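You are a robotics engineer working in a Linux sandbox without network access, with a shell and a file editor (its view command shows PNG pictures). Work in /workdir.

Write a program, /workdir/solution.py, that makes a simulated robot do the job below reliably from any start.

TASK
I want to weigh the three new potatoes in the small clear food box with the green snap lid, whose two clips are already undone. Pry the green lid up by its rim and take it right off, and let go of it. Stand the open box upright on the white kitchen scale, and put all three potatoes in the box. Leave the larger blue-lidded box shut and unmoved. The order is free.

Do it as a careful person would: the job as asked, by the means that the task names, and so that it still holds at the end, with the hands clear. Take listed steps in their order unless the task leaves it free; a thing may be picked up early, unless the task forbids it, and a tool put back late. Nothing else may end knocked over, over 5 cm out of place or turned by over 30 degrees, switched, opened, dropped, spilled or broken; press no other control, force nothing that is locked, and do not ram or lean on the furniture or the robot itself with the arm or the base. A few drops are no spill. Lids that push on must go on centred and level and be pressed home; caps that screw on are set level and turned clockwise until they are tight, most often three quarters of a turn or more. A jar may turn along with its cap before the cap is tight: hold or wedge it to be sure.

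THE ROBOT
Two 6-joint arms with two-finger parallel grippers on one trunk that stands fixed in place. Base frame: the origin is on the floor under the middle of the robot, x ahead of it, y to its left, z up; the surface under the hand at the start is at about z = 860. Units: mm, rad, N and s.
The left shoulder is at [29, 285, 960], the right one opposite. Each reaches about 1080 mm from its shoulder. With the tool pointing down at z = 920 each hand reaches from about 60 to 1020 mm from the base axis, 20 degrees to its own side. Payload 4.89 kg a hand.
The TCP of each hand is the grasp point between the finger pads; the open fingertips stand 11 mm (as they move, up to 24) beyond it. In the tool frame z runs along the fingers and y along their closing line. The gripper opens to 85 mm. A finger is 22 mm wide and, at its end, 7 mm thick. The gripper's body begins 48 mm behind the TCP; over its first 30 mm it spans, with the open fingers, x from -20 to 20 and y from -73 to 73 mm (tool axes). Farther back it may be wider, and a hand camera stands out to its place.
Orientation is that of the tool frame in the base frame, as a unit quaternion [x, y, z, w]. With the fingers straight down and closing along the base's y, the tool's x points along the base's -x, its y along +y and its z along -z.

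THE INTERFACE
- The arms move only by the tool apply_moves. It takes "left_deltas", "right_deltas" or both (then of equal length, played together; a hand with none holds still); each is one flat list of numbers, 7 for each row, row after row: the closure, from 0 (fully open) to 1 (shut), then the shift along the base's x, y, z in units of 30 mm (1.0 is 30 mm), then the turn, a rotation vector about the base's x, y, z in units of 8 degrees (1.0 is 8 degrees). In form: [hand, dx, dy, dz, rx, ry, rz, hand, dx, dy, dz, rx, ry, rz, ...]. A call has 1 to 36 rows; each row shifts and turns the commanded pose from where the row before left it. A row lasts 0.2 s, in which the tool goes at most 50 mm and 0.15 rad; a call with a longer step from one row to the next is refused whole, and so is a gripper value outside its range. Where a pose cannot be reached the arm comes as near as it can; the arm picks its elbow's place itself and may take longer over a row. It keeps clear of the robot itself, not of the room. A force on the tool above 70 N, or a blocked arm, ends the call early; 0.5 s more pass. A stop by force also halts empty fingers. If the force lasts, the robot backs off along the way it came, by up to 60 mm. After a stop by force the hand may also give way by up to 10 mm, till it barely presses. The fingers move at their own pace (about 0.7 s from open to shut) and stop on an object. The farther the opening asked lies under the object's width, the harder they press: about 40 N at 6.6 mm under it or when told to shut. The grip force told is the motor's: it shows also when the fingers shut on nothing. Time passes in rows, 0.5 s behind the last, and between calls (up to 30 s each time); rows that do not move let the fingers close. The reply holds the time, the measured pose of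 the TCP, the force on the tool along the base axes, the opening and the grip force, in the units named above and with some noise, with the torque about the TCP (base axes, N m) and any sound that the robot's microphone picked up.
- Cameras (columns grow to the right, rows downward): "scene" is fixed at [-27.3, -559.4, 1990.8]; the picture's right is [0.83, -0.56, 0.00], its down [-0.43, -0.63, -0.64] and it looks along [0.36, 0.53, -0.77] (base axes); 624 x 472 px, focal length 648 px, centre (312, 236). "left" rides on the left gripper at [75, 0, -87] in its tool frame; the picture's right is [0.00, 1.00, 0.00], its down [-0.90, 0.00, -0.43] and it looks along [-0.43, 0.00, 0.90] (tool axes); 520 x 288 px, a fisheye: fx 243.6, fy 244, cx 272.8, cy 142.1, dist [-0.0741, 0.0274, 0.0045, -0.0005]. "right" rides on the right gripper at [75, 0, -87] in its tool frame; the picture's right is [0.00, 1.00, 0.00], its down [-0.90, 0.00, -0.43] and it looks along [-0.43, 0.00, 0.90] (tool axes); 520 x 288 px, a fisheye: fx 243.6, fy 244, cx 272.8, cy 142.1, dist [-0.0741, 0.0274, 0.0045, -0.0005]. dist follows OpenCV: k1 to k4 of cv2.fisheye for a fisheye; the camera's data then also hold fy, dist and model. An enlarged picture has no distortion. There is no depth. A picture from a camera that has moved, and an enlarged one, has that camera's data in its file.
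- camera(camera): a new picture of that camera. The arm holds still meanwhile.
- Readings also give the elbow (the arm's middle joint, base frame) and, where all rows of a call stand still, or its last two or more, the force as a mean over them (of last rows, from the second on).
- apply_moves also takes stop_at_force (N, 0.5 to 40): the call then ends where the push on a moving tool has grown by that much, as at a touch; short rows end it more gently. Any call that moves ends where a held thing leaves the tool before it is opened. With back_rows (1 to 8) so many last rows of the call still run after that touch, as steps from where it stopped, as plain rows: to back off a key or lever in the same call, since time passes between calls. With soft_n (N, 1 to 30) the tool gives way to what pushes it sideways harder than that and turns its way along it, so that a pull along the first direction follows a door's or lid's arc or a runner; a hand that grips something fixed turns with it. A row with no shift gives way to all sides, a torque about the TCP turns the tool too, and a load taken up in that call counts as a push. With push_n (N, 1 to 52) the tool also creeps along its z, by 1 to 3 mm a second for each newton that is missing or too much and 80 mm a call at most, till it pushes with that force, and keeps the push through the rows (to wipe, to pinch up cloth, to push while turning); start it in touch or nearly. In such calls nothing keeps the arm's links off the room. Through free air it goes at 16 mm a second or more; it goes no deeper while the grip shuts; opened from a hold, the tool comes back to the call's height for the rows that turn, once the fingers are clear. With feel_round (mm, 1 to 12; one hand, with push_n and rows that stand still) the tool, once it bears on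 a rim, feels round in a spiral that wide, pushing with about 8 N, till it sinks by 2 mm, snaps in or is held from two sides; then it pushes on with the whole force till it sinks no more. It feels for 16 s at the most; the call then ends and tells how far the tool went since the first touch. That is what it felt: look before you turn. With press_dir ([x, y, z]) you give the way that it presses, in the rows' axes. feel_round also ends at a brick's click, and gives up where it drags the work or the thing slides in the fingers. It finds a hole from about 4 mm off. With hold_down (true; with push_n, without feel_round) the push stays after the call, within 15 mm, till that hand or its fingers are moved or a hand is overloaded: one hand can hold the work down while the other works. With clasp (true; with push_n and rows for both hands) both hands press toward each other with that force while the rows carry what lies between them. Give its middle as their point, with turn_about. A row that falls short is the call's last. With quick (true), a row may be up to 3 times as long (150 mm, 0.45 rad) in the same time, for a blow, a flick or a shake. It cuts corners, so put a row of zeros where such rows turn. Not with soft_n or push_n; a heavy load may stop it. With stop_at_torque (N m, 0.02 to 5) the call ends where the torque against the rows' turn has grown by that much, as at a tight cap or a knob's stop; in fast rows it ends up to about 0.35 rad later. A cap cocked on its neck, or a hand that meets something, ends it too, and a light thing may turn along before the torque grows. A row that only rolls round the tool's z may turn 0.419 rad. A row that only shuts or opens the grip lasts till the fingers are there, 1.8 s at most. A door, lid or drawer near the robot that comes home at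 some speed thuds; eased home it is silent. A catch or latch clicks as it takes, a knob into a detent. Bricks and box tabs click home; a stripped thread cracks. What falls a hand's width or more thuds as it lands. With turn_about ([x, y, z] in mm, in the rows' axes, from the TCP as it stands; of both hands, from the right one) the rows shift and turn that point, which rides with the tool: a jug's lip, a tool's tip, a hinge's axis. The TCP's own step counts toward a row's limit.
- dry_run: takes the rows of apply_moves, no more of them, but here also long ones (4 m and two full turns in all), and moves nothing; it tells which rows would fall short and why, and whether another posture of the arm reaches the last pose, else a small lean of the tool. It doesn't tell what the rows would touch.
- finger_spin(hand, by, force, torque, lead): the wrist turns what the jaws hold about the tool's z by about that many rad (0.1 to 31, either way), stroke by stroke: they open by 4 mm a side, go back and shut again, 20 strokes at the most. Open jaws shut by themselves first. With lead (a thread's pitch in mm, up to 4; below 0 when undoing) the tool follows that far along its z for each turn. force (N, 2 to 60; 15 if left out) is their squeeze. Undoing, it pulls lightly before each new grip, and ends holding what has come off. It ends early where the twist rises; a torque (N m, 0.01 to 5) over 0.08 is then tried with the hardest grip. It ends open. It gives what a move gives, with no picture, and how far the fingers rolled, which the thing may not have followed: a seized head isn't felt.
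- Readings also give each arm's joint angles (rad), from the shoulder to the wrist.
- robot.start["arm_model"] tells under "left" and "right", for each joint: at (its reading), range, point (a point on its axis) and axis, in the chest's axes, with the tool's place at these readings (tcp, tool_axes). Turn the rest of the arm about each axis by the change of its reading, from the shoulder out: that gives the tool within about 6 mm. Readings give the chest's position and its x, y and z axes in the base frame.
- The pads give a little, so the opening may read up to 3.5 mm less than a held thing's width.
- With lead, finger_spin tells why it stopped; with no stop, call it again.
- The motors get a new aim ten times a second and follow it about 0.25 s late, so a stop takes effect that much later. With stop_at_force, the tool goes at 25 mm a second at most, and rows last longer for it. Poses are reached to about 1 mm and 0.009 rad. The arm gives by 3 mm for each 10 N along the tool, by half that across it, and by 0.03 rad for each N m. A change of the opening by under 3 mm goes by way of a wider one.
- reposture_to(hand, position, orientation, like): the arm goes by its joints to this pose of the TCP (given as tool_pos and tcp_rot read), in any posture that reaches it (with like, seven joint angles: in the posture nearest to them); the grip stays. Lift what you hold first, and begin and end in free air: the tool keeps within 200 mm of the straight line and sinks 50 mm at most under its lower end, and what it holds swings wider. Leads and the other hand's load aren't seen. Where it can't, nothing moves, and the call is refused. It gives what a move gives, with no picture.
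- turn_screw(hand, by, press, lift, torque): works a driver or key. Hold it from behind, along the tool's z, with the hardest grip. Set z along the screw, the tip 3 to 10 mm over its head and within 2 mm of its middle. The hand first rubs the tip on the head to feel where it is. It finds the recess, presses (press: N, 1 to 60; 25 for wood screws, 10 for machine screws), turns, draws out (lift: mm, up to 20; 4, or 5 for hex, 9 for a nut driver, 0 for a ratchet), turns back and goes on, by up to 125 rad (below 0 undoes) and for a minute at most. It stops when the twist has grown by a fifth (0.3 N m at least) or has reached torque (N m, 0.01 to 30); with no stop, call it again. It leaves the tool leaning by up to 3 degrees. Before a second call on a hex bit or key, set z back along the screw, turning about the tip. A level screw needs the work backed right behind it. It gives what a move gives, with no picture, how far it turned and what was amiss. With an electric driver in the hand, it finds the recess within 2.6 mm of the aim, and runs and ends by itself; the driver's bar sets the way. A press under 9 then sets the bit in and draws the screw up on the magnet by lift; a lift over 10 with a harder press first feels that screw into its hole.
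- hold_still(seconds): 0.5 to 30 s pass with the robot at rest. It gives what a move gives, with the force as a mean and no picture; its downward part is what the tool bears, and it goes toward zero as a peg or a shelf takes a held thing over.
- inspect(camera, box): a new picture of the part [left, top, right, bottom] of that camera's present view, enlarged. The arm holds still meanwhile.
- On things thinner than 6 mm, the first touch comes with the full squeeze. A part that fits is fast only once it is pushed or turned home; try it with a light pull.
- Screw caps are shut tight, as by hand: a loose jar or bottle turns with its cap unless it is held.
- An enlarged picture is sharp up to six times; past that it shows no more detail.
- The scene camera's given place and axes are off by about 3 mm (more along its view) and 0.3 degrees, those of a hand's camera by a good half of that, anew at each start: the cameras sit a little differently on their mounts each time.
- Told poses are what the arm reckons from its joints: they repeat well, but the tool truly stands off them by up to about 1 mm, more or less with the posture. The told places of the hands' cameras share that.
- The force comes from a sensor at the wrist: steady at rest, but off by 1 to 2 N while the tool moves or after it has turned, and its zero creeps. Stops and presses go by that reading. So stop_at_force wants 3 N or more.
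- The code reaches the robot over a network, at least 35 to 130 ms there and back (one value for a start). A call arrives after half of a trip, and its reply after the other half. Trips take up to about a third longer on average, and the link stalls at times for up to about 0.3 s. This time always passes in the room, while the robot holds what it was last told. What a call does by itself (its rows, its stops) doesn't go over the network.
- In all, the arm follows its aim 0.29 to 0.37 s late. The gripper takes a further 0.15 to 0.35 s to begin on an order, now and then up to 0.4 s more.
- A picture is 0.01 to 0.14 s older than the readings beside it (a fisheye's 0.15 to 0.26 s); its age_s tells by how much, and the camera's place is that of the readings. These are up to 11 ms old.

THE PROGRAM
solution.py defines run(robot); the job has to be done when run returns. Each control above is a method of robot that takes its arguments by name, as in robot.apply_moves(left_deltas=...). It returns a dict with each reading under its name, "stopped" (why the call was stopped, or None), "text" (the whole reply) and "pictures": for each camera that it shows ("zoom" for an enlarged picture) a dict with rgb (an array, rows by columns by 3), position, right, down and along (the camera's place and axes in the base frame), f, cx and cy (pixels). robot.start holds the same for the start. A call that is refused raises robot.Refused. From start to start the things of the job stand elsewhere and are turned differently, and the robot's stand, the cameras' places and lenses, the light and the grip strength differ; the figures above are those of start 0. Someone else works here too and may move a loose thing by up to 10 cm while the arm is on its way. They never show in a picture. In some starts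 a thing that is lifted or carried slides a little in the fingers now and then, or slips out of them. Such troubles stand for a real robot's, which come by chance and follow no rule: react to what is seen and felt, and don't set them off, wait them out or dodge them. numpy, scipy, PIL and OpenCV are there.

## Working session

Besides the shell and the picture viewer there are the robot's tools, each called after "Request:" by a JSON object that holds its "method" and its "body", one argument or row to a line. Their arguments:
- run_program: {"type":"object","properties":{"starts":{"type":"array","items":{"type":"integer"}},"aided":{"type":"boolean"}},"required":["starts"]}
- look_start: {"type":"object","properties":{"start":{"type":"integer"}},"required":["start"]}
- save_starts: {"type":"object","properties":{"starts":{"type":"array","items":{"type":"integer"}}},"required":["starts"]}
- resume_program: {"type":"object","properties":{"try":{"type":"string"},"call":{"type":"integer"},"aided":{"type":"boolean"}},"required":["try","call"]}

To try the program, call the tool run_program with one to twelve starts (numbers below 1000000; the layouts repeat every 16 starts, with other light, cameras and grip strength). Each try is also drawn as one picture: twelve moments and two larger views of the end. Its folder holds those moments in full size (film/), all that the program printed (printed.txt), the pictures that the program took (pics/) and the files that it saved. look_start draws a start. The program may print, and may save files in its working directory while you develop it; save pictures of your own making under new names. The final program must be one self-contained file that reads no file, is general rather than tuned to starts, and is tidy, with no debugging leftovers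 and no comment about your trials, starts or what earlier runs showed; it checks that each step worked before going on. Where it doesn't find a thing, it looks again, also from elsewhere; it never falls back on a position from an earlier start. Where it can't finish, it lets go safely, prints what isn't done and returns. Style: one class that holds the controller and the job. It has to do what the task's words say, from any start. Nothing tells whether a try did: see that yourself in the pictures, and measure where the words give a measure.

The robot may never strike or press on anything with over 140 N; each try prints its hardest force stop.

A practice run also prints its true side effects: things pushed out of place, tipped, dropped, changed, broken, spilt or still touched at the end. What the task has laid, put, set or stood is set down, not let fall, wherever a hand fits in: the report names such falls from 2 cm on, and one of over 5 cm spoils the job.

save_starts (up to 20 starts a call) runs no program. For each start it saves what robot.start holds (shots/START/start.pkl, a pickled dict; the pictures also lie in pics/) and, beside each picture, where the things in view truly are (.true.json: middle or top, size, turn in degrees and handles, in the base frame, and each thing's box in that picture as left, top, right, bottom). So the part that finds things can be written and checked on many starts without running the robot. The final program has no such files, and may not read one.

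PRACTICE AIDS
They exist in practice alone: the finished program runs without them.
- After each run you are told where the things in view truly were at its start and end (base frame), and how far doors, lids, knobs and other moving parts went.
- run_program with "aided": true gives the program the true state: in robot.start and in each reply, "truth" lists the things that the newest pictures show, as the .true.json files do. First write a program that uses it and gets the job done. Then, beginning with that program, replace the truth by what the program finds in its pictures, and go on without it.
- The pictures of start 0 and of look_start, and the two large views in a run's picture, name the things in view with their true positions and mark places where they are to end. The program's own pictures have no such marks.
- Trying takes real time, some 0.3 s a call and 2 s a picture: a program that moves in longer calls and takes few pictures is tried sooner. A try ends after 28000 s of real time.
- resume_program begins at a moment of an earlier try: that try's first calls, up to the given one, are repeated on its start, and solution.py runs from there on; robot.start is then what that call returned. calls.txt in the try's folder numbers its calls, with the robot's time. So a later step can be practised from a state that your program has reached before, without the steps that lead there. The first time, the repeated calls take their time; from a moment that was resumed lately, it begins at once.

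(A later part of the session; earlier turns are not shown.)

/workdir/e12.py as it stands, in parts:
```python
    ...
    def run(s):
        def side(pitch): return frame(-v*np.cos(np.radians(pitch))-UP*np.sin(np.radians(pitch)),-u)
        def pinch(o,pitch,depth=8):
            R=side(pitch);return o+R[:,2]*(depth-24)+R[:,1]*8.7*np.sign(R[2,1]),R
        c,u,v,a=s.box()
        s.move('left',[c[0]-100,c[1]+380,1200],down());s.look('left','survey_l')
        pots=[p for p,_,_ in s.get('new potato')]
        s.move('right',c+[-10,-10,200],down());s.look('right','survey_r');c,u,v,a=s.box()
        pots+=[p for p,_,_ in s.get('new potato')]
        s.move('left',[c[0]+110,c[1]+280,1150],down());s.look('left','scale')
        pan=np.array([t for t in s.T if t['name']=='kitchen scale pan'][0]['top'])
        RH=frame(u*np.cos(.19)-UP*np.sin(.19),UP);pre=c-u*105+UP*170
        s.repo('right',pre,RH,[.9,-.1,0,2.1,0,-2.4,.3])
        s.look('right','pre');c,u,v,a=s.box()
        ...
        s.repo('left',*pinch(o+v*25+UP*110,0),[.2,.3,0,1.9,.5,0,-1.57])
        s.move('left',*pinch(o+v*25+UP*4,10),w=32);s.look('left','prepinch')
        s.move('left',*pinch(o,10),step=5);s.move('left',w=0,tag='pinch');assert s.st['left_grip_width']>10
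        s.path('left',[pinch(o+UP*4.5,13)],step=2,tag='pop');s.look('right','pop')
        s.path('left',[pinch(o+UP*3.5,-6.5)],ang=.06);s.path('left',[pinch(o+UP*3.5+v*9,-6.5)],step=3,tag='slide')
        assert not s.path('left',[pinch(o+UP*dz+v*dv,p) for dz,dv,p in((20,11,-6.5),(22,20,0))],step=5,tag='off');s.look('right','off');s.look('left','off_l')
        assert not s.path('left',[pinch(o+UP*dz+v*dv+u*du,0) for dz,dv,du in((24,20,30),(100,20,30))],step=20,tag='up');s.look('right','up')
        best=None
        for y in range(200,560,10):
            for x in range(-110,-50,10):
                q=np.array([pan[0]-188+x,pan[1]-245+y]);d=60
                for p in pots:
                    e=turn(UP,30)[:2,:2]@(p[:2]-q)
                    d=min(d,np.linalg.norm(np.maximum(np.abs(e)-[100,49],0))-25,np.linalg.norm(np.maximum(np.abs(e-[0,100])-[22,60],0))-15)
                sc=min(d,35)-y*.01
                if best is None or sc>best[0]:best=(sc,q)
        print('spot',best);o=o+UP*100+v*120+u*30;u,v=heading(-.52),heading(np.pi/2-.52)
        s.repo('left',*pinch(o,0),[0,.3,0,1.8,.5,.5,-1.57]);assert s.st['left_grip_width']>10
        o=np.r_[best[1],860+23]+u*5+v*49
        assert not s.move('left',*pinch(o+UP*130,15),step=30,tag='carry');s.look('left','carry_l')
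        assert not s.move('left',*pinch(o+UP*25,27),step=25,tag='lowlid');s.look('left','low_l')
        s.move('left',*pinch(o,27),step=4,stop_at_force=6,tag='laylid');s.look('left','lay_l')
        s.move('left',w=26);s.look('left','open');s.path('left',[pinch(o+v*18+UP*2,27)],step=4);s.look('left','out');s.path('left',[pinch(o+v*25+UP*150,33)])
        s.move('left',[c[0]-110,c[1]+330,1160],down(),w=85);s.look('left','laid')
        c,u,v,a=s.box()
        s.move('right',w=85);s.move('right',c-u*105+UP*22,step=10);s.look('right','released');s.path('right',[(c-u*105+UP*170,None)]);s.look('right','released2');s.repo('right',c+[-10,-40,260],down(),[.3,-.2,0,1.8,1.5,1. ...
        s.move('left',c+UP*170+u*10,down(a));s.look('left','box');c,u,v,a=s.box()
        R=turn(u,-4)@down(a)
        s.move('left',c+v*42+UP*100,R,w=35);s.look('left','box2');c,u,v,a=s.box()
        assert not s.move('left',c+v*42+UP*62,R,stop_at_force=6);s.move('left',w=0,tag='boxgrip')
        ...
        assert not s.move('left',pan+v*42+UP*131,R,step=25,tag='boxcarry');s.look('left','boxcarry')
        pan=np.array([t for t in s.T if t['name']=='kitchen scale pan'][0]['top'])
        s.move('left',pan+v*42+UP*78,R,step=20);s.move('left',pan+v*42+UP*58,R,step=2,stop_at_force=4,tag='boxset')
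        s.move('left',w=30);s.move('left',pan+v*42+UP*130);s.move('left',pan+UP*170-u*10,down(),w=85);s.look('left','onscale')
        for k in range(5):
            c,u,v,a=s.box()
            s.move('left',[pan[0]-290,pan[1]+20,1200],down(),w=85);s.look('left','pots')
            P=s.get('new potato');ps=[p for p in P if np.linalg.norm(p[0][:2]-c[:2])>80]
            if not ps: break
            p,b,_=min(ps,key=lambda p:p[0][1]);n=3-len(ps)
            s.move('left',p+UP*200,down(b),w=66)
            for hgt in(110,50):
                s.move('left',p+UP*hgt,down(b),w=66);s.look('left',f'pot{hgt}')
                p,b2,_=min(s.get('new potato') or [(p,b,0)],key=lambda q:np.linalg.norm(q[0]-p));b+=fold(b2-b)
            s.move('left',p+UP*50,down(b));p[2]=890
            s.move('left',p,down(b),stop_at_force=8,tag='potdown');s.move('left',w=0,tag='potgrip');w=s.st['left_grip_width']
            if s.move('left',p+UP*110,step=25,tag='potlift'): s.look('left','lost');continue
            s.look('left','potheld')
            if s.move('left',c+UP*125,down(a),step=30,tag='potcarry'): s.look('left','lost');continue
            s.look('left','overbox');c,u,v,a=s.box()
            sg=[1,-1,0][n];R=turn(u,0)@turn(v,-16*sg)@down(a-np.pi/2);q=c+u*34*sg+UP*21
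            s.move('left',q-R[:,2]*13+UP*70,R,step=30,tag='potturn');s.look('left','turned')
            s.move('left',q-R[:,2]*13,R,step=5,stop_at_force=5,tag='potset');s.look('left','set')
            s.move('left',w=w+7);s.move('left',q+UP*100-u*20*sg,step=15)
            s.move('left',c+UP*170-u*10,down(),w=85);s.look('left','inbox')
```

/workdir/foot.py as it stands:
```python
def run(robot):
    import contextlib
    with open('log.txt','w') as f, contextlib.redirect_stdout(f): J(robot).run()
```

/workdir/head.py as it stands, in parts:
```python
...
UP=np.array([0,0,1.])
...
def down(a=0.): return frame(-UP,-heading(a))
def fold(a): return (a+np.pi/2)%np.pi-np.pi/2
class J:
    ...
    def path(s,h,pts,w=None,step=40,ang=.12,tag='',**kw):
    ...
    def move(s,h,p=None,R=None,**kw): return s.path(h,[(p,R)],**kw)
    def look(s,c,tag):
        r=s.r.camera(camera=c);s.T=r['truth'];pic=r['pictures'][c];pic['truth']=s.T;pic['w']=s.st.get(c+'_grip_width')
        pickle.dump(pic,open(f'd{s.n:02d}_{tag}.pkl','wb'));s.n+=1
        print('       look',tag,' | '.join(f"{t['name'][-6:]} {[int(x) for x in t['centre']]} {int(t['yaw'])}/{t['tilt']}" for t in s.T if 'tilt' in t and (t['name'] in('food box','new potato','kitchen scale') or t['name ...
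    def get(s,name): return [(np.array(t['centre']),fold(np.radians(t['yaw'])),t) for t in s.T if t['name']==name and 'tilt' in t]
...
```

View /tmp/m.png

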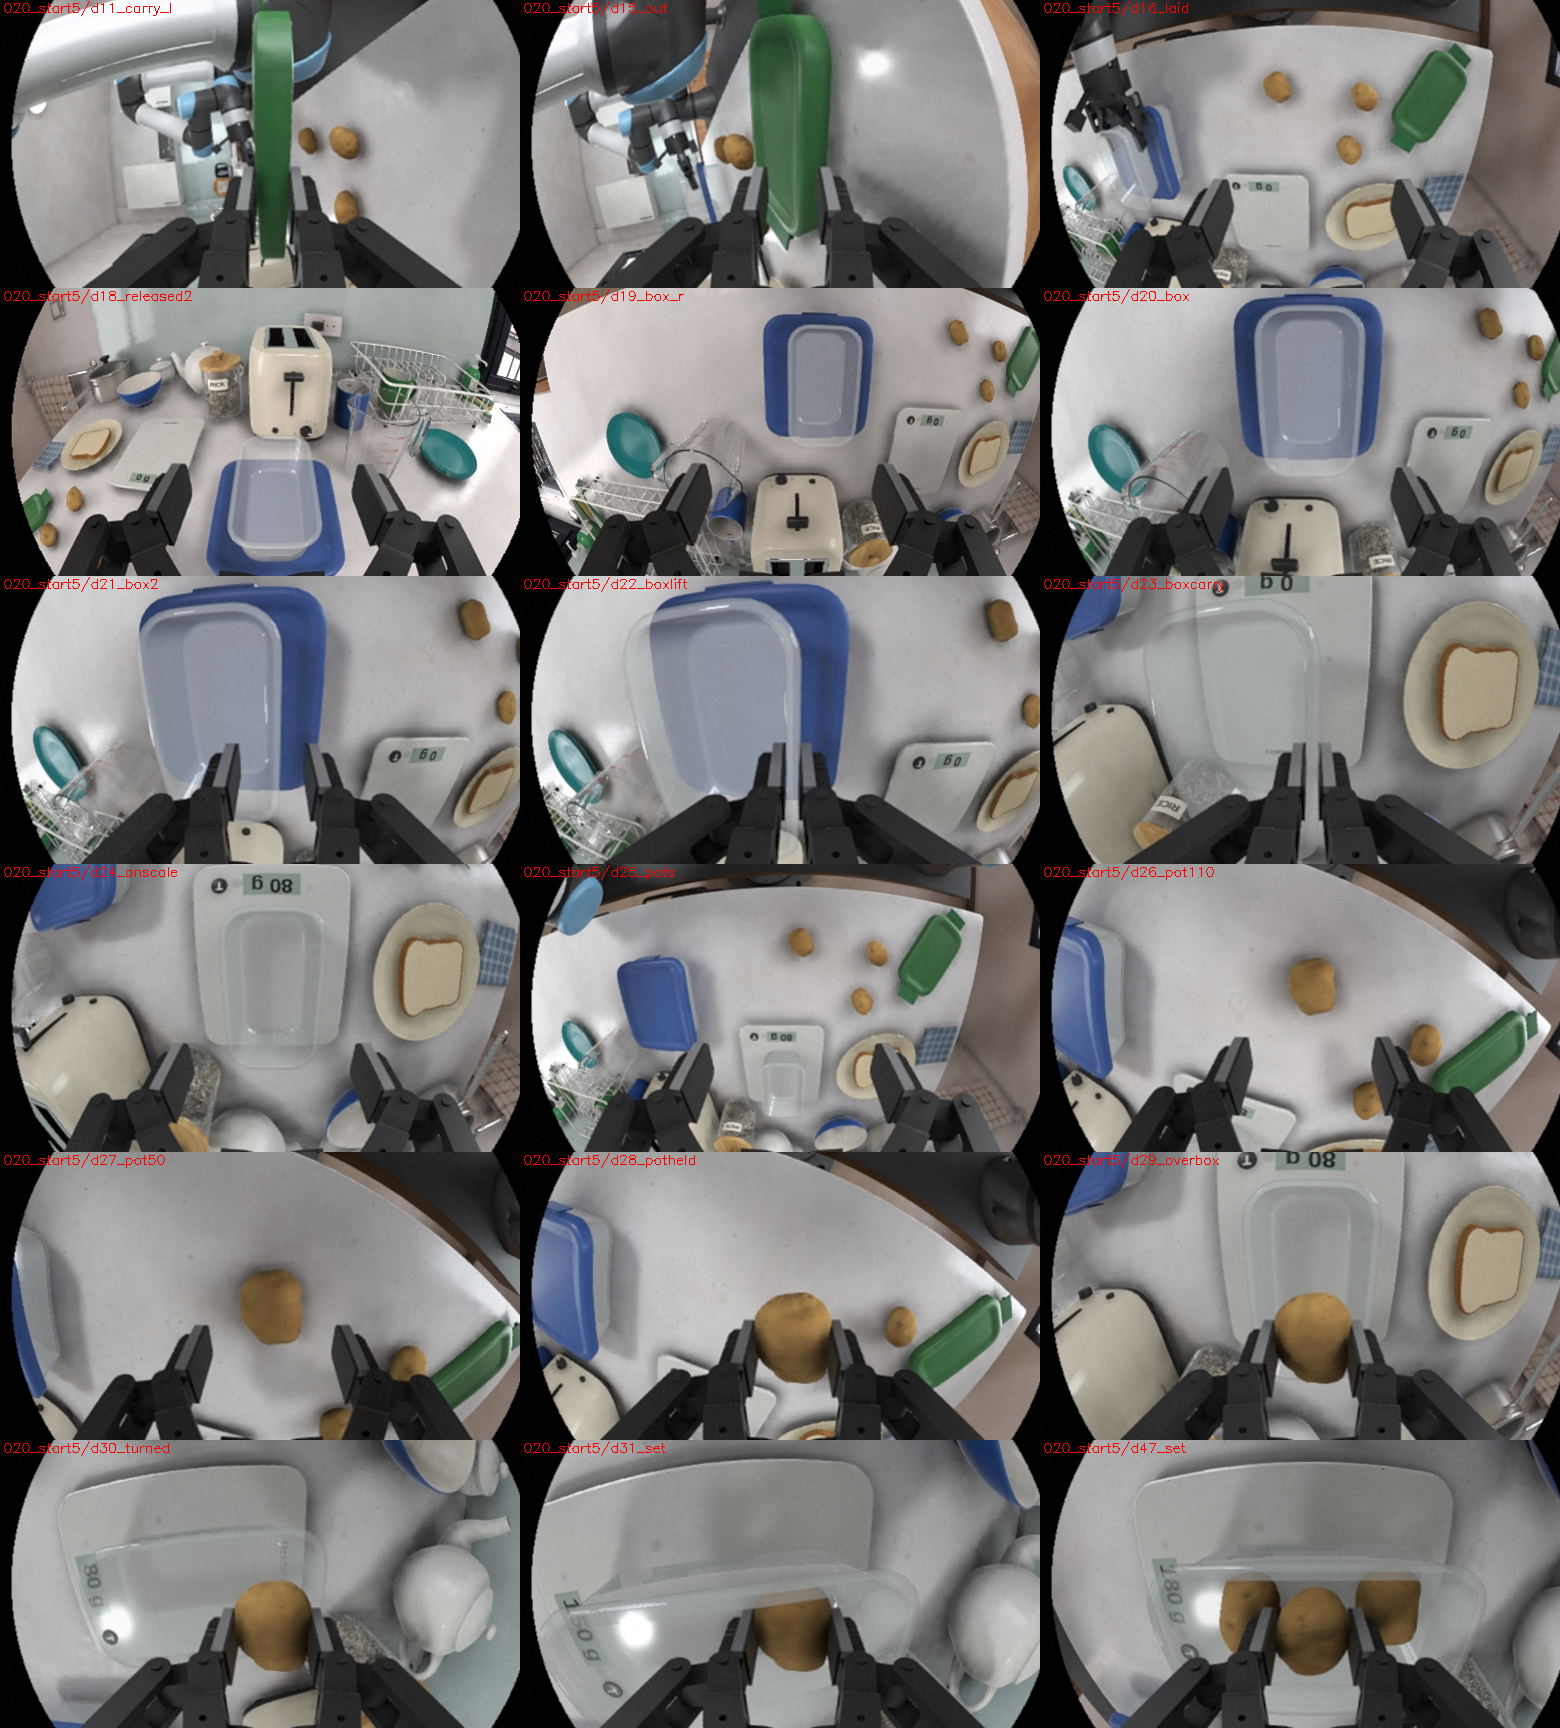

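```bash
cd /workdir; python3 - <<'E'
import pickle,json,glob,numpy as np
for i in range(8,16):
    T={}
    for f in glob.glob(f'shots/{i}/pics/*.true.json'):
        d=json.load(open(f));d=d if isinstance(d,list) else d.get('things',d)
        for t in d:
            if 'centre' in t:T[(t['name'],tuple(t['centre']))]=t
    B=[np.array(k[1]) for k in T if k[0]=='lid'][0]
    st=pickle.load(open(f'shots/{i}/start.pkl','rb'))
    print(i,B[:2],[(tuple((np.array(k[1])-B)[:2].astype(int).tolist()),int(t['yaw'])%180,t['size']) for k,t in T.items() if k[0]=='new potato'],st['left_tool_pos'],st['right_tool_pos'])
print(st['arm_model']['left']);print(st.keys())
E
python3 - <<'E'
s=open('/workdir/e12.py').read()
s=s.replace("range(200,560,10)","range(200,520,10)")
s=s.replace("""            if not ps: break
""","""            if not ps:
                s.move('left',[pan[0]-70,pan[1]-170,1180],down(),w=85);s.look('left','pots2')
                P=s.get('new potato');ps=[p for p in P if np.linalg.norm(p[0][:2]-c[:2])>80]
            ps=[p for p in ps if p[0][2]>800]
            if not ps: break
""").replace("n=3-len(ps)","n=len([p for p in P if np.linalg.norm(p[0][:2]-c[:2])<80]);near=abs(p[1]-c0[1])<125 and abs(p[0]-c0[0])<175\n            if near:b=0")
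s=s.replace("b+=fold(b2-b)","b+=0 if near else fold(b2-b)").replace("        s.move('left',[c[0]-100,c[1]+380","        c0=c.copy();s.move('left',[c[0]-100,c[1]+380")
s=s.replace("if s.move('left',c+UP*125,down(a),step=30","if near and p[0]>c0[0]:s.move('left',[p[0]-20,c0[1]+150,1000])\n            if s.move('left',c+UP*125,down(a),step=30")
s=s.replace("q=c+u*34*sg+UP*21","q=c+u*37*sg+UP*21").replace("s.move('left',q-R[:,2]*13+UP*70,R","s.move('left',q-R[:,2]*13+UP*70-u*12*sg,R").replace("s.move('left',q-R[:,2]*13,R,step=5,","s.path('left',[(q-R[:,2]*13+UP*8-u*12*sg,R),(q-R[:,2]*13+UP*4,R),(q-R[:,2]*13,R)],step=5,")
s=s.replace("o+UP*25,27","o+UP*25,25").replace("pinch(o,27)","pinch(o+UP*4,25)").replace("UP*2,27","UP*4,25")
open('/workdir/e12.py','w').write(s)
E
cat head.py e12.py foot.py > solution.py
```

```text
8 [ 400. -100.] [((-158, 73), 144, [51.0, 40.0, 33.0]), ((-164, 265), 140, [51.0, 40.0, 34.0]), ((-17, 330), 77, [52.0, 39.0, 33.0])] [503.0, 247.0, 1205.6] [503.4, -246.0, 1235.5]
9 [ 500. -200.] [((-28, 136), 135, [51.0, 40.0, 33.0]), ((-99, 496), 17, [51.0, 40.0, 34.0]), ((-157, 398), 175, [52.0, 39.0, 33.0])] [377.5, 89.3, 1276.2] [336.1, -194.2, 1305.0]
10 [ 500. -150.] [((-138, 77), 11, [51.0, 40.0, 33.0]), ((-107, 368), 34, [51.0, 40.0, 34.0]), ((9, 224), 97, [52.0, 39.0, 33.0])] [367.6, 125.6, 1294.8] [403.3, -249.9, 1294.2]
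11 [ 400. -150.] [((-11, 325), 150, [51.0, 40.0, 33.0]), ((-117, 496), 65, [51.0, 40.0, 34.0]), ((-99, 197), 159, [52.0, 39.0, 33.0])] [421.7, 216.9, 1283.2] [452.3, -143.3, 1211.7]
12 [ 500. -150.] [((-19, 178), 97, [51.0, 40.0, 33.0]), ((-157, 72), 127, [51.0, 40.0, 34.0]), ((-22, 426), 125, [52.0, 39.0, 33.0])] [365.0, 131.5, 1268.1] [361.0, -143.3, 1265.8]
13 [ 500. -200.] [((-57, 193), 30, [51.0, 40.0, 33.0]), ((-88, 393), 143, [51.0, 40.0, 34.0]), ((138, 70), 54, [52.0, 39.0, 33.0])] [367.3, 124.4, 1294.0] [542.0, -338.6, 1222.1]
14 [ 500. -200.] [((-126, 237), 150, [51.0, 40.0, 33.0]), ((13, 362), 71, [51.0, 40.0, 34.0]), ((-59, 400), 12, [52.0, 39.0, 33.0])] [370.6, 116.5, 1296.1] [400.7, -253.4, 1289.8]
15 [ 400. -150.] [((-166, 270), 103, [51.0, 40.0, 33.0]), ((-50, 485), 77, [51.0, 40.0, 34.0]), ((-28, 350), 96, [52.0, 39.0, 33.0])] [485.2, 281.9, 1232.6] [440.8, -174.7, 1258.3]
{'at': [0.0089, -0.12863, 0.0, 1.45962, 1.33169, 1.5708, 0.01065], 'range': [[-2.96706, 2.96706], [-1.65806, 1.95477], [0.0, 0.0], [0.03491, 2.86234], [-1.15192, 4.76475], [-2.96706, 2.96706], [-3.05433, 3.05433]], 'point': [[60.0, 420.0, 0.0], [58.8, 282.0, 0.0], [58.8, 282.0, 0.0], [5.4, 413.5, 421.5], [386.2, 410.1, 514.6], [385.0, 283.1, 514.6], [485.1, 282.2, 414.7]], 'axis': [[0.0, 0.0, -1.0], [0.0089, 1.0, 0.0], [0.0, 0.0, 0.0], [0.0089, 1.0, 0.0], [-0.0089, -1.0, 0.0], [1.0, -0.0089, 0.0007], [-0.0007, 0.0, 1.0]], 'slides': [False, False, False, False, False, False, False], 'tcp': [485.2, 282.2, 272.6], 'tool_axes': [[-1.0, -0.0017, -0.0007], [-0.0017, 1.0, 0.0], [0.0007, 0.0, -1.0]]}
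dict_keys(['stopped', 'text', 'clock', 'left_tool_pos', 'left_tcp_rot', 'left_ft_force', 'left_wrist_torque', 'left_grip_width', 'left_grip_force', 'left_joint angles', 'left_elbow', 'right_tool_pos', 'right_tcp_rot', 'right_ft_force', 'right_wrist_torque', 'right_grip_width', 'right_grip_force', 'right_joint angles', 'right_elbow', 'chest position', 'chest axes', 'pictures', 'arm_model'])
```

Request:
{"method": "run_program", "body": {
  "starts": [0,1,2,4,6,7,8,9,10,11,12,13],
  "aided": true
}}

```text
start 0: the program ran to its end; ended at 194 s after 136 calls; force stops 0; side effects: none; picture: runs/021_start0/film.png
truly, at the start (base frame, mm): food box middle [500.0, -100.0, 954.0], turned 180.0 degrees; kitchen scale pan top [688.0, 145.0, 878.0], turned -90.0 degrees; new potato middle [501.0, 110.0, 877.0], turned -65.0 degrees; new potato middle [476.0, 407.0, 877.0], turned 112.0 degrees; new potato middle [336.0, 101.0, 876.0], turned -57.0 degrees; lid middle [500.0, -100.0, 983.0], turned 180.0 degrees; green-lidded food box clip middle [598.0, -100.0, 989.0], turned to 100.0 degrees (shut 0.0, open 100.0); green-lidded food box clip middle [402.0, -100.0, 989.0], turned to 100.0 degrees (shut 0.0, open 100.0); lid middle [500.0, -100.0, 919.0], turned 180.0 degrees; measuring jug middle [635.0, -295.0, 932.0], turned -90.0 degrees; sandwich box clip middle [405.0, -100.0, 912.0], turned to 0.0 degrees (shut 0.0, open 100.0); sandwich box middle [500.0, -100.0, 890.0], turned 180.0 degrees; toaster browning dial middle [701.0, -160.0, 898.0], turned to 100.0 degrees (shut 0.0, open 250.0); toaster lever middle [811.0, -130.0, 986.0], slid to -0.0 (shut 0.0, open 76.0); kitchen scale tare button middle [584.0, 90.0, 879.0], slid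 to -0.0 (shut 0.0, open 2.0); toaster middle [842.0, -130.0, 955.0], turned -90.0 degrees
truly, at the end (base frame, mm): food box middle [690.0, 144.0, 908.0], turned -180.0 degrees; kitchen scale pan top [688.0, 145.0, 878.0], turned -90.0 degrees; new potato middle [649.0, 143.0, 899.0], turned -88.0 degrees; food box top [690.0, 144.0, 882.0], turned -180.0 degrees; new potato middle [692.0, 135.0, 899.0], turned 85.0 degrees; new potato middle [732.0, 144.0, 898.0], turned -92.0 degrees; sandwich box clip middle [595.0, -100.0, 912.0], turned to 0.0 degrees (shut 0.0, open 100.0); rice jar lid middle [835.0, 25.0, 1002.0], turned 180.0 degrees; toaster lever middle [811.0, -130.0, 986.0], slid to -0.0 (shut 0.0, open 76.0); lid middle [500.0, -100.0, 919.0], turned 180.0 degrees; toaster browning dial middle [701.0, -160.0, 898.0], turned to 100.0 degrees (shut 0.0, open 250.0); kitchen scale tare button middle [584.0, 90.0, 879.0], slid to -0.0 (shut 0.0, open 2.0); sandwich box middle [500.0, -100.0, 890.0], turned 180.0 degrees; toaster middle [842.0, -130.0, 955.0], turned -90.0 degrees; rice jar middle [835.0, 25.0, 925.0], turned -90.0 degrees; sandwich box clip middle [405.0, -100.0, 912.0], turned to 0.0 degrees (shut 0.0, open 100.0)
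truly, parts that move: green-lidded food box clip turns from 0 (shut) to 100 (open) degrees: 100 at the start, 99.9 to 100 on the way, 99.9 at the end; green-lidded food box clip turns from 0 (shut) to 100 (open) degrees: 100 at the start, 99.9 to 100 on the way, 99.9 at the end; sandwich box clip turns from 0 (shut) to 100 (open) degrees: 0 at the start, 0 to 0 on the way, 0 at the end; toaster browning dial turns from 0 (shut) to 250 (open) degrees: 100 at the start, 100 to 100 on the way, 100 at the end; toaster lever slides from 0 (shut) to 76 (open) mm: -0 at the start, -0 to -0 on the way, -0 at the end; kitchen scale tare button slides from 0 (shut) to 2 (open) mm: -0 at the start, -0 to -0 on the way, -0 at the end; sandwich box clip turns from 0 (shut) to 100 (open) degrees: 0 at the start, 0 to 0 on the way, 0 at the end; sandwich box clip turns from 0 (shut) to 100 (open) degrees: 0 at the start, 0 to 0 on the way, 0 at the end

start 1: the program ran to its end; ended at 189 s after 136 calls; force stops 0; side effects: none; picture: runs/021_start1/film.png
truly, at the start (base frame, mm): food box middle [411.0, -178.0, 954.0], turned 173.0 degrees; kitchen scale pan top [588.0, 45.0, 878.0], turned -90.0 degrees; new potato middle [252.0, -100.0, 877.0], turned -18.0 degrees; new potato middle [294.0, 227.0, 877.0], turned 71.0 degrees; new potato middle [292.0, -3.0, 876.0], turned -159.0 degrees; green-lidded food box clip middle [508.0, -190.0, 989.0], turned to 99.9 degrees (shut 0.0, open 100.0); lid middle [411.0, -178.0, 983.0], turned 173.0 degrees; measuring jug middle [535.0, -395.0, 932.0], turned -90.0 degrees; green-lidded food box clip middle [313.0, -166.0, 989.0], turned to 100.0 degrees (shut 0.0, open 100.0); lid middle [402.0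, -200.0, 919.0], turned 180.0 degrees; sandwich box clip middle [497.0, -200.0, 912.0], turned to 0.0 degrees (shut 0.0, open 100.0); sandwich box clip middle [307.0, -199.0, 912.0], turned to 0.0 degrees (shut 0.0, open 100.0); toaster lever middle [711.0, -230.0, 986.0], slid to -0.0 (shut 0.0, open 76.0); toaster browning dial middle [601.0, -260.0, 898.0], turned to 100.0 degrees (shut 0.0, open 250.0); sandwich box middle [402.0, -200.0, 890.0], turned 180.0 degrees; kitchen scale tare button middle [484.0, -10.0, 879.0], slid to -0.0 (shut 0.0, open 2.0)
truly, at the end (base frame, mm): food box middle [589.0, 46.0, 908.0], turned -180.0 degrees; kitchen scale pan top [588.0, 45.0, 878.0], turned -90.0 degrees; new potato middle [632.0, 45.0, 899.0], turned -105.0 degrees; food box top [589.0, 46.0, 882.0], turned -180.0 degrees; new potato middle [595.0, 50.0, 899.0], turned -101.0 degrees; new potato middle [548.0, 48.0, 898.0], turned 88.0 degrees; sandwich box clip middle [498.0, -200.0, 912.0], turned to 0.0 degrees (shut 0.0, open 100.0); rice jar lid middle [735.0, -75.0, 1002.0], turned 180.0 degrees; lid middle [402.0, -200.0, 919.0], turned 180.0 degrees; toaster lever middle [711.0, -230.0, 986.0], slid to -0.0 (shut 0.0, open 76.0); kitchen scale tare button middle [484.0, -10.0, 879.0], slid to -0.0 (shut 0.0, open 2.0); toaster browning dial middle [601.0, -260.0, 898.0], turned to 100.0 degrees (shut 0.0, open 250.0); sandwich box middle [402.0, -200.0, 890.0], turned 180.0 degrees; toaster middle [742.0, -230.0, 955.0], turned -90.0 degrees; sandwich box clip middle [307.0, -199.0, 912.0], turned to 0.0 degrees (shut 0.0, open 100.0); rice jar middle [735.0, -75.0, 925.0], turned -90.0 degrees
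truly, parts that move: green-lidded food box clip turns from 0 (shut) to 100 (open) degrees: 99.9 at the start, 99.9 to 99.9 on the way, 99.9 at the end; green-lidded food box clip turns from 0 (shut) to 100 (open) degrees: 100 at the start, 100 to 100 on the way, 100 at the end; sandwich box clip turns from 0 (shut) to 100 (open) degrees: 0 at the start, 0 to 0 on the way, 0 at the end; sandwich box clip turns from 0 (shut) to 100 (open) degrees: 0 at the start, 0 to 0 on the way, 0 at the end; toaster lever slides from 0 (shut) to 76 (open) mm: -0 at the start, -0 to -0 on the way, -0 at the end; toaster browning dial turns from 0 (shut) to 250 (open) degrees: 100 at the start, 100 to 100 on the way, 100 at the end; kitchen scale tare button slides from 0 (shut) to 2 (open) mm: -0 at the start, -0 to -0 on the way, -0 at the end; green-lidded food box clip turns from 0 (shut) to 100 (open) degrees: 100 at the start, 99.9 to 100 on the way, 99.9 at the end

start 2: the program ran to its end; ended at 199 s after 136 calls; force stops 0; side effects: none; picture: runs/021_start2/film.png
truly, at the start (base frame, mm): food box middle [450.0, -200.0, 954.0], turned 180.0 degrees; kitchen scale pan top [638.0, 45.0, 878.0], turned -90.0 degrees; new potato middle [275.0, 83.0, 877.0], turned -151.0 degrees; new potato middle [274.0, 226.0, 877.0], turned -45.0 degrees; new potato middle [430.0, 156.0, 876.0], turned -151.0 degrees; green-lidded food box clip middle [548.0, -200.0, 989.0], turned to 100.0 degrees (shut 0.0, open 100.0); lid middle [450.0, -200.0, 983.0], turned 180.0 degrees; green-lidded food box clip middle [352.0, -200.0, 989.0], turned to 100.0 degrees (shut 0.0, open 100.0); lid middle [450.0, -200.0, 919.0], turned 180.0 degrees; measuring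 jug middle [585.0, -395.0, 932.0], turned -90.0 degrees; sandwich box middle [450.0, -200.0, 890.0], turned 180.0 degrees; sandwich box clip middle [355.0, -200.0, 912.0], turned to 0.0 degrees (shut 0.0, open 100.0); toaster lever middle [761.0, -230.0, 986.0], slid to -0.0 (shut 0.0, open 76.0); toaster browning dial middle [651.0, -260.0, 898.0], turned to 100.0 degrees (shut 0.0, open 250.0); toaster cancel button middle [655.0, -200.0, 898.0], slid to -0.0 (shut 0.0, open 2.0); toaster middle [792.0, -230.0, 955.0], turned -90.0 degrees
truly, at the end (base frame, mm): food box middle [641.0, 44.0, 908.0], turned 180.0 degrees; kitchen scale pan top [638.0, 45.0, 878.0], turned -90.0 degrees; new potato middle [684.0, 45.0, 899.0], turned 93.0 degrees; food box top [641.0, 44.0, 882.0], turned 180.0 degrees; new potato middle [642.0, 50.0, 899.0], turned -92.0 degrees; new potato middle [596.0, 45.0, 898.0], turned 85.0 degrees; sandwich box clip middle [545.0, -200.0, 912.0], turned to 0.0 degrees (shut 0.0, open 100.0); rice jar lid middle [785.0, -75.0, 1002.0], turned 180.0 degrees; toaster lever middle [761.0, -230.0, 986.0], slid to -0.0 (shut 0.0, open 76.0); lid middle [450.0, -200.0, 919.0], turned 180.0 degrees; toaster browning dial middle [651.0, -260.0, 898.0], turned to 100.0 degrees (shut 0.0, open 250.0); kitchen scale tare button middle [534.0, -10.0, 879.0], slid to -0.0 (shut 0.0, open 2.0); sandwich box middle [450.0, -200.0, 890.0], turned 180.0 degrees; toaster middle [792.0, -230.0, 955.0], turned -90.0 degrees; rice jar middle [785.0, -75.0, 925.0], turned -90.0 degrees; sandwich box clip middle [355.0, -200.0, 912.0], turned to 0.0 degrees (shut 0.0, open 100.0)
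truly, parts that move: green-lidded food box clip turns from 0 (shut) to 100 (open) degrees: 100 at the start, 99.9 to 100 on the way, 99.9 at the end; green-lidded food box clip turns from 0 (shut) to 100 (open) degrees: 100 at the start, 100 to 100 on the way, 100 at the end; sandwich box clip turns from 0 (shut) to 100 (open) degrees: 0 at the start, 0 to 0 on the way, 0 at the end; toaster lever slides from 0 (shut) to 76 (open) mm: -0 at the start, -0 to -0 on the way, -0 at the end; toaster browning dial turns from 0 (shut) to 250 (open) degrees: 100 at the start, 100 to 100 on the way, 100 at the end; toaster cancel button slides from 0 (shut) to 2 (open) mm: -0 at the start, -0 to -0 on the way, -0 at the end; kitchen scale tare button slides from 0 (shut) to 2 (open) mm: -0 at the start, -0 to -0 on the way, -0 at the end; sandwich box clip turns from 0 (shut) to 100 (open) degrees: 0 at the start, 0 to 0 on the way, 0 at the end

start 4: the program crashed; ended at 38 s after 27 calls; force stops 0; side effects: food box is still touched; picture: runs/021_start4/film.png
truly, at the start (base frame, mm): food box middle [500.0, -100.0, 954.0], turned 180.0 degrees; kitchen scale pan top [688.0, 145.0, 878.0], turned -90.0 degrees; new potato middle [358.0, -68.0, 877.0], turned -123.0 degrees; food box top [500.0, -100.0, 928.0], turned 180.0 degrees; new potato middle [436.0, 256.0, 877.0], turned 95.0 degrees; new potato middle [332.0, 252.0, 876.0], turned -146.0 degrees; green-lidded food box clip middle [402.0, -100.0, 989.0], turned to 100.0 degrees (shut 0.0, open 100.0); lid middle [500.0, -100.0, 983.0], turned 180.0 degrees; kitchen scale tare button middle [584.0, 90.0, 879.0], slid to -0.0 (shut 0.0, open 2.0); green-lidded food box clip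 middle [598.0, -100.0, 989.0], turned to 100.0 degrees (shut 0.0, open 100.0); sandwich box clip middle [405.0, -100.0, 912.0], turned to 0.0 degrees (shut 0.0, open 100.0); kitchen scale middle [670.0, 145.0, 869.0], turned -90.0 degrees; lid middle [500.0, -100.0, 919.0], turned 180.0 degrees; slice of bread middle [680.0, 366.0, 873.0]; bread plate middle [680.0, 365.0, 870.0], turned 180.0 degrees; sandwich box middle [500.0, -100.0, 890.0], turned 180.0 degrees
truly, at the end (base frame, mm): food box middle [501.0, -99.0, 957.0], turned -178.0 degrees; kitchen scale pan top [688.0, 145.0, 878.0], turned -90.0 degrees; new potato middle [358.0, -68.0, 877.0], turned -123.0 degrees; food box top [501.0, -100.0, 931.0], turned -178.0 degrees; new potato middle [436.0, 256.0, 877.0], turned 95.0 degrees; new potato middle [332.0, 252.0, 876.0], turned -146.0 degrees; lid middle [500.0, -100.0, 919.0], turned 180.0 degrees; lid middle [508.0, -101.0, 996.0], turned 175.0 degrees; green-lidded food box clip middle [411.0, -92.0, 1003.0], turned to 99.8 degrees (shut 0.0, open 100.0); sandwich box middle [500.0, -100.0, 890.0], turned 180.0 degrees; green-lidded food box clip middle [606.0, -110.0, 1000.0], turned to 99.8 degrees (shut 0.0, open 100.0); sandwich box clip middle [595.0, -100.0, 912.0], turned to 0.0 degrees (shut 0.0, open 100.0); kitchen scale tare button middle [584.0, 90.0, 879.0], slid to -0.0 (shut 0.0, open 2.0); toaster browning dial middle [701.0, -160.0, 898.0], turned to 100.0 degrees (shut 0.0, open 250.0); kitchen scale middle [670.0, 145.0, 869.0], turned -90.0 degrees; measuring jug middle [635.0, -295.0, 932.0], turned -90.0 degrees
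truly, parts that move: green-lidded food box clip turns from 0 (shut) to 100 (open) degrees: 100 at the start, 99.9 to 100 on the way, 99.9 at the end; kitchen scale tare button slides from 0 (shut) to 2 (open) mm: -0 at the start, -0 to -0 on the way, -0 at the end; green-lidded food box clip turns from 0 (shut) to 100 (open) degrees: 100 at the start, 99.9 to 100 on the way, 99.9 at the end; sandwich box clip turns from 0 (shut) to 100 (open) degrees: 0 at the start, 0 to 0 on the way, 0 at the end; sandwich box clip turns from 0 (shut) to 100 (open) degrees: 0 at the start, 0 to 0 on the way, 0 at the end; sandwich box clip turns from 0 (shut) to 100 (open) degrees: 0 at the start, 0 to 0 on the way, 0 at the end; toaster browning dial turns from 0 (shut) to 250 (open) degrees: 100 at the start, 100 to 100 on the way, 100 at the end; green-lidded food box clip turns from 0 (shut) to 100 (open) degrees: 99.9 at the start, 99.9 to 99.9 on the way, 99.9 at the end
Traceback (most recent call last):
  File "solution.py", line 130, in run
    with open('log.txt','w') as f, contextlib.redirect_stdout(f): J(robot).run()
                                                                  ~~~~~~~~~~~~^^
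  File "solution.py", line 71, in run
    assert not s.path('left',[pinch(o+UP*dz+v*dv+u*du,0) for dz,dv,du in((24,20,30),(100,20,30))],step=20,tag='up');s.look('right','up')
           ^^^^^^^^^^^^^^^^^^^^^^^^^^^^^^^^^^^^^^^^^^^^^^^^^^^^^^^^^^^^^^^^^^^^^^^^^^^^^^^^^^^^^^^^^^^^^^^^^^^^^^^^
AssertionError

start 6: the program ran to its end; ended at 188 s after 136 calls; force stops 0; side effects: none; picture: runs/021_start6/film.png
truly, at the start (base frame, mm): food box middle [500.0, -150.0, 954.0], turned 180.0 degrees; kitchen scale pan top [688.0, 95.0, 878.0], turned -90.0 degrees; new potato middle [489.0, 161.0, 877.0], turned -24.0 degrees; food box top [500.0, -150.0, 928.0], turned 180.0 degrees; new potato middle [433.0, 377.0, 877.0], turned 67.0 degrees; new potato middle [329.0, 121.0, 876.0], turned -34.0 degrees; green-lidded food box clip middle [402.0, -150.0, 989.0], turned to 100.0 degrees (shut 0.0, open 100.0); lid middle [500.0, -150.0, 983.0], turned 180.0 degrees; green-lidded food box clip middle [598.0, -150.0, 989.0], turned to 100.0 degrees (shut 0.0, open 100.0); lid middle [500.0, -150.0, 919.0], turned 180.0 degrees; sandwich box clip middle [405.0, -150.0, 912.0], turned to 0.0 degrees (shut 0.0, open 100.0); slice of bread middle [680.0, 316.0, 873.0]; bread plate middle [680.0, 315.0, 870.0], turned 180.0 degrees; sandwich box clip middle [595.0, -150.0, 912.0], turned to 0.0 degrees (shut 0.0, open 100.0); sandwich box middle [500.0, -150.0, 890.0], turned 180.0 degrees; kitchen scale middle [670.0, 95.0, 869.0], turned -90.0 degrees
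truly, at the end (base frame, mm): food box middle [689.0, 95.0, 908.0], turned 180.0 degrees; kitchen scale pan top [688.0, 95.0, 878.0], turned -90.0 degrees; new potato middle [648.0, 95.0, 899.0], turned -88.0 degrees; food box top [689.0, 95.0, 882.0], turned 180.0 degrees; new potato middle [696.0, 101.0, 899.0], turned -94.0 degrees; new potato middle [733.0, 95.0, 898.0], turned -96.0 degrees; sandwich box clip middle [595.0, -150.0, 912.0], turned to 0.0 degrees (shut 0.0, open 100.0); rice jar lid middle [835.0, -25.0, 1002.0], turned 180.0 degrees; lid middle [500.0, -150.0, 919.0], turned 180.0 degrees; toaster lever middle [811.0, -180.0, 986.0], slid to -0.0 (shut 0.0, open 76.0); toaster browning dial middle [701.0, -210.0, 898.0], turned to 100.0 degrees (shut 0.0, open 250.0); kitchen scale tare button middle [584.0, 40.0, 879.0], slid to -0.0 (shut 0.0, open 2.0); sandwich box middle [500.0, -150.0, 890.0], turned 180.0 degrees; toaster middle [842.0, -180.0, 955.0], turned -90.0 degrees; rice jar middle [835.0, -25.0, 925.0], turned -90.0 degrees; sandwich box clip middle [405.0, -150.0, 912.0], turned to 0.0 degrees (shut 0.0, open 100.0)
truly, parts that move: green-lidded food box clip turns from 0 (shut) to 100 (open) degrees: 100 at the start, 99.9 to 100 on the way, 99.9 at the end; green-lidded food box clip turns from 0 (shut) to 100 (open) degrees: 100 at the start, 99.9 to 100 on the way, 99.9 at the end; sandwich box clip turns from 0 (shut) to 100 (open) degrees: 0 at the start, 0 to 0 on the way, 0 at the end; sandwich box clip turns from 0 (shut) to 100 (open) degrees: 0 at the start, 0 to 0 on the way, 0 at the end; kitchen scale tare button slides from 0 (shut) to 2 (open) mm: -0 at the start, -0 to -0 on the way, -0 at the end; sandwich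 box clip turns from 0 (shut) to 100 (open) degrees: 0 at the start, 0 to 0 on the way, 0 at the end; toaster browning dial turns from 0 (shut) to 250 (open) degrees: 100 at the start, 100 to 100 on the way, 100 at the end; toaster cancel button slides from 0 (shut) to 2 (open) mm: -0 at the start, -0 to -0 on the way, -0 at the end

start 7: the program crashed; ended at 40 s after 27 calls; force stops 0; side effects: food box is still touched; picture: runs/021_start7/film.png
truly, at the start (base frame, mm): food box middle [500.0, -100.0, 954.0], turned 180.0 degrees; kitchen scale pan top [688.0, 145.0, 878.0], turned -90.0 degrees; new potato middle [423.0, 162.0, 877.0], turned 37.0 degrees; new potato middle [510.0, 322.0, 877.0], turned -172.0 degrees; new potato middle [324.0, 200.0, 876.0], turned -15.0 degrees; green-lidded food box clip middle [402.0, -100.0, 989.0], turned to 100.0 degrees (shut 0.0, open 100.0); lid middle [500.0, -100.0, 983.0], turned 180.0 degrees; green-lidded food box clip middle [598.0, -100.0, 989.0], turned to 100.0 degrees (shut 0.0, open 100.0); sandwich box clip middle [405.0, -100.0, 912.0], turned to 0.0 degrees (shut 0.0, open 100.0); lid middle [500.0, -100.0, 919.0], turned 180.0 degrees; kitchen scale tare button middle [584.0, 90.0, 879.0], slid to -0.0 (shut 0.0, open 2.0); sandwich box middle [500.0, -100.0, 890.0], turned 180.0 degrees; sandwich box clip middle [595.0, -100.0, 912.0], turned to 0.0 degrees (shut 0.0, open 100.0)
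truly, at the end (base frame, mm): food box middle [501.0, -99.0, 957.0], turned -178.0 degrees; kitchen scale pan top [688.0, 145.0, 878.0], turned -90.0 degrees; new potato middle [423.0, 162.0, 877.0], turned 37.0 degrees; food box top [501.0, -101.0, 931.0], turned -178.0 degrees; new potato middle [510.0, 322.0, 877.0], turned -172.0 degrees; new potato middle [324.0, 200.0, 876.0], turned -15.0 degrees; lid middle [500.0, -100.0, 919.0], turned 180.0 degrees; lid middle [505.0, -105.0, 996.0], turned 178.0 degrees; sandwich box middle [500.0, -100.0, 890.0], turned 180.0 degrees; green-lidded food box clip middle [408.0, -102.0, 1007.0], turned to 99.8 degrees (shut 0.0, open 100.0); green-lidded food box clip middle [603.0, -109.0, 995.0], turned to 99.8 degrees (shut 0.0, open 100.0); sandwich box clip middle [595.0, -100.0, 912.0], turned to 0.0 degrees (shut 0.0, open 100.0); kitchen scale tare button middle [584.0, 90.0, 879.0], slid to -0.0 (shut 0.0, open 2.0); toaster browning dial middle [701.0, -160.0, 898.0], turned to 100.0 degrees (shut 0.0, open 250.0); kitchen scale middle [670.0, 145.0, 869.0], turned -90.0 degrees; measuring jug middle [635.0, -295.0, 932.0], turned -90.0 degrees
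truly, parts that move: green-lidded food box clip turns from 0 (shut) to 100 (open) degrees: 100 at the start, 99.9 to 100 on the way, 99.9 at the end; green-lidded food box clip turns from 0 (shut) to 100 (open) degrees: 100 at the start, 99.9 to 100 on the way, 99.9 at the end; sandwich box clip turns from 0 (shut) to 100 (open) degrees: 0 at the start, 0 to 0 on the way, 0 at the end; kitchen scale tare button slides from 0 (shut) to 2 (open) mm: -0 at the start, -0 to -0 on the way, -0 at the end; sandwich box clip turns from 0 (shut) to 100 (open) degrees: 0 at the start, 0 to 0 on the way, 0 at the end; toaster browning dial turns from 0 (shut) to 250 (open) degrees: 100 at the start, 100 to 100 on the way, 100 at the end; sandwich box clip turns from 0 (shut) to 100 (open) degrees: 0 at the start, 0 to 0 on the way, 0 at the end; green-lidded food box clip turns from 0 (shut) to 100 (open) degrees: 99.9 at the start, 99.9 to 99.9 on the way, 99.9 at the end
Traceback (most recent call last):
  File "solution.py", line 130, in run
    with open('log.txt','w') as f, contextlib.redirect_stdout(f): J(robot).run()
                                                                  ~~~~~~~~~~~~^^
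  File "solution.py", line 71, in run
    assert not s.path('left',[pinch(o+UP*dz+v*dv+u*du,0) for dz,dv,du in((24,20,30),(100,20,30))],step=20,tag='up');s.look('right','up')
           ^^^^^^^^^^^^^^^^^^^^^^^^^^^^^^^^^^^^^^^^^^^^^^^^^^^^^^^^^^^^^^^^^^^^^^^^^^^^^^^^^^^^^^^^^^^^^^^^^^^^^^^^
AssertionError

start 8: the program crashed; ended at 45 s after 30 calls; force stops 0; side effects: food box is still touched; food box/cap is still touched; food box clip1 is still touched; picture: runs/021_start8/film.png
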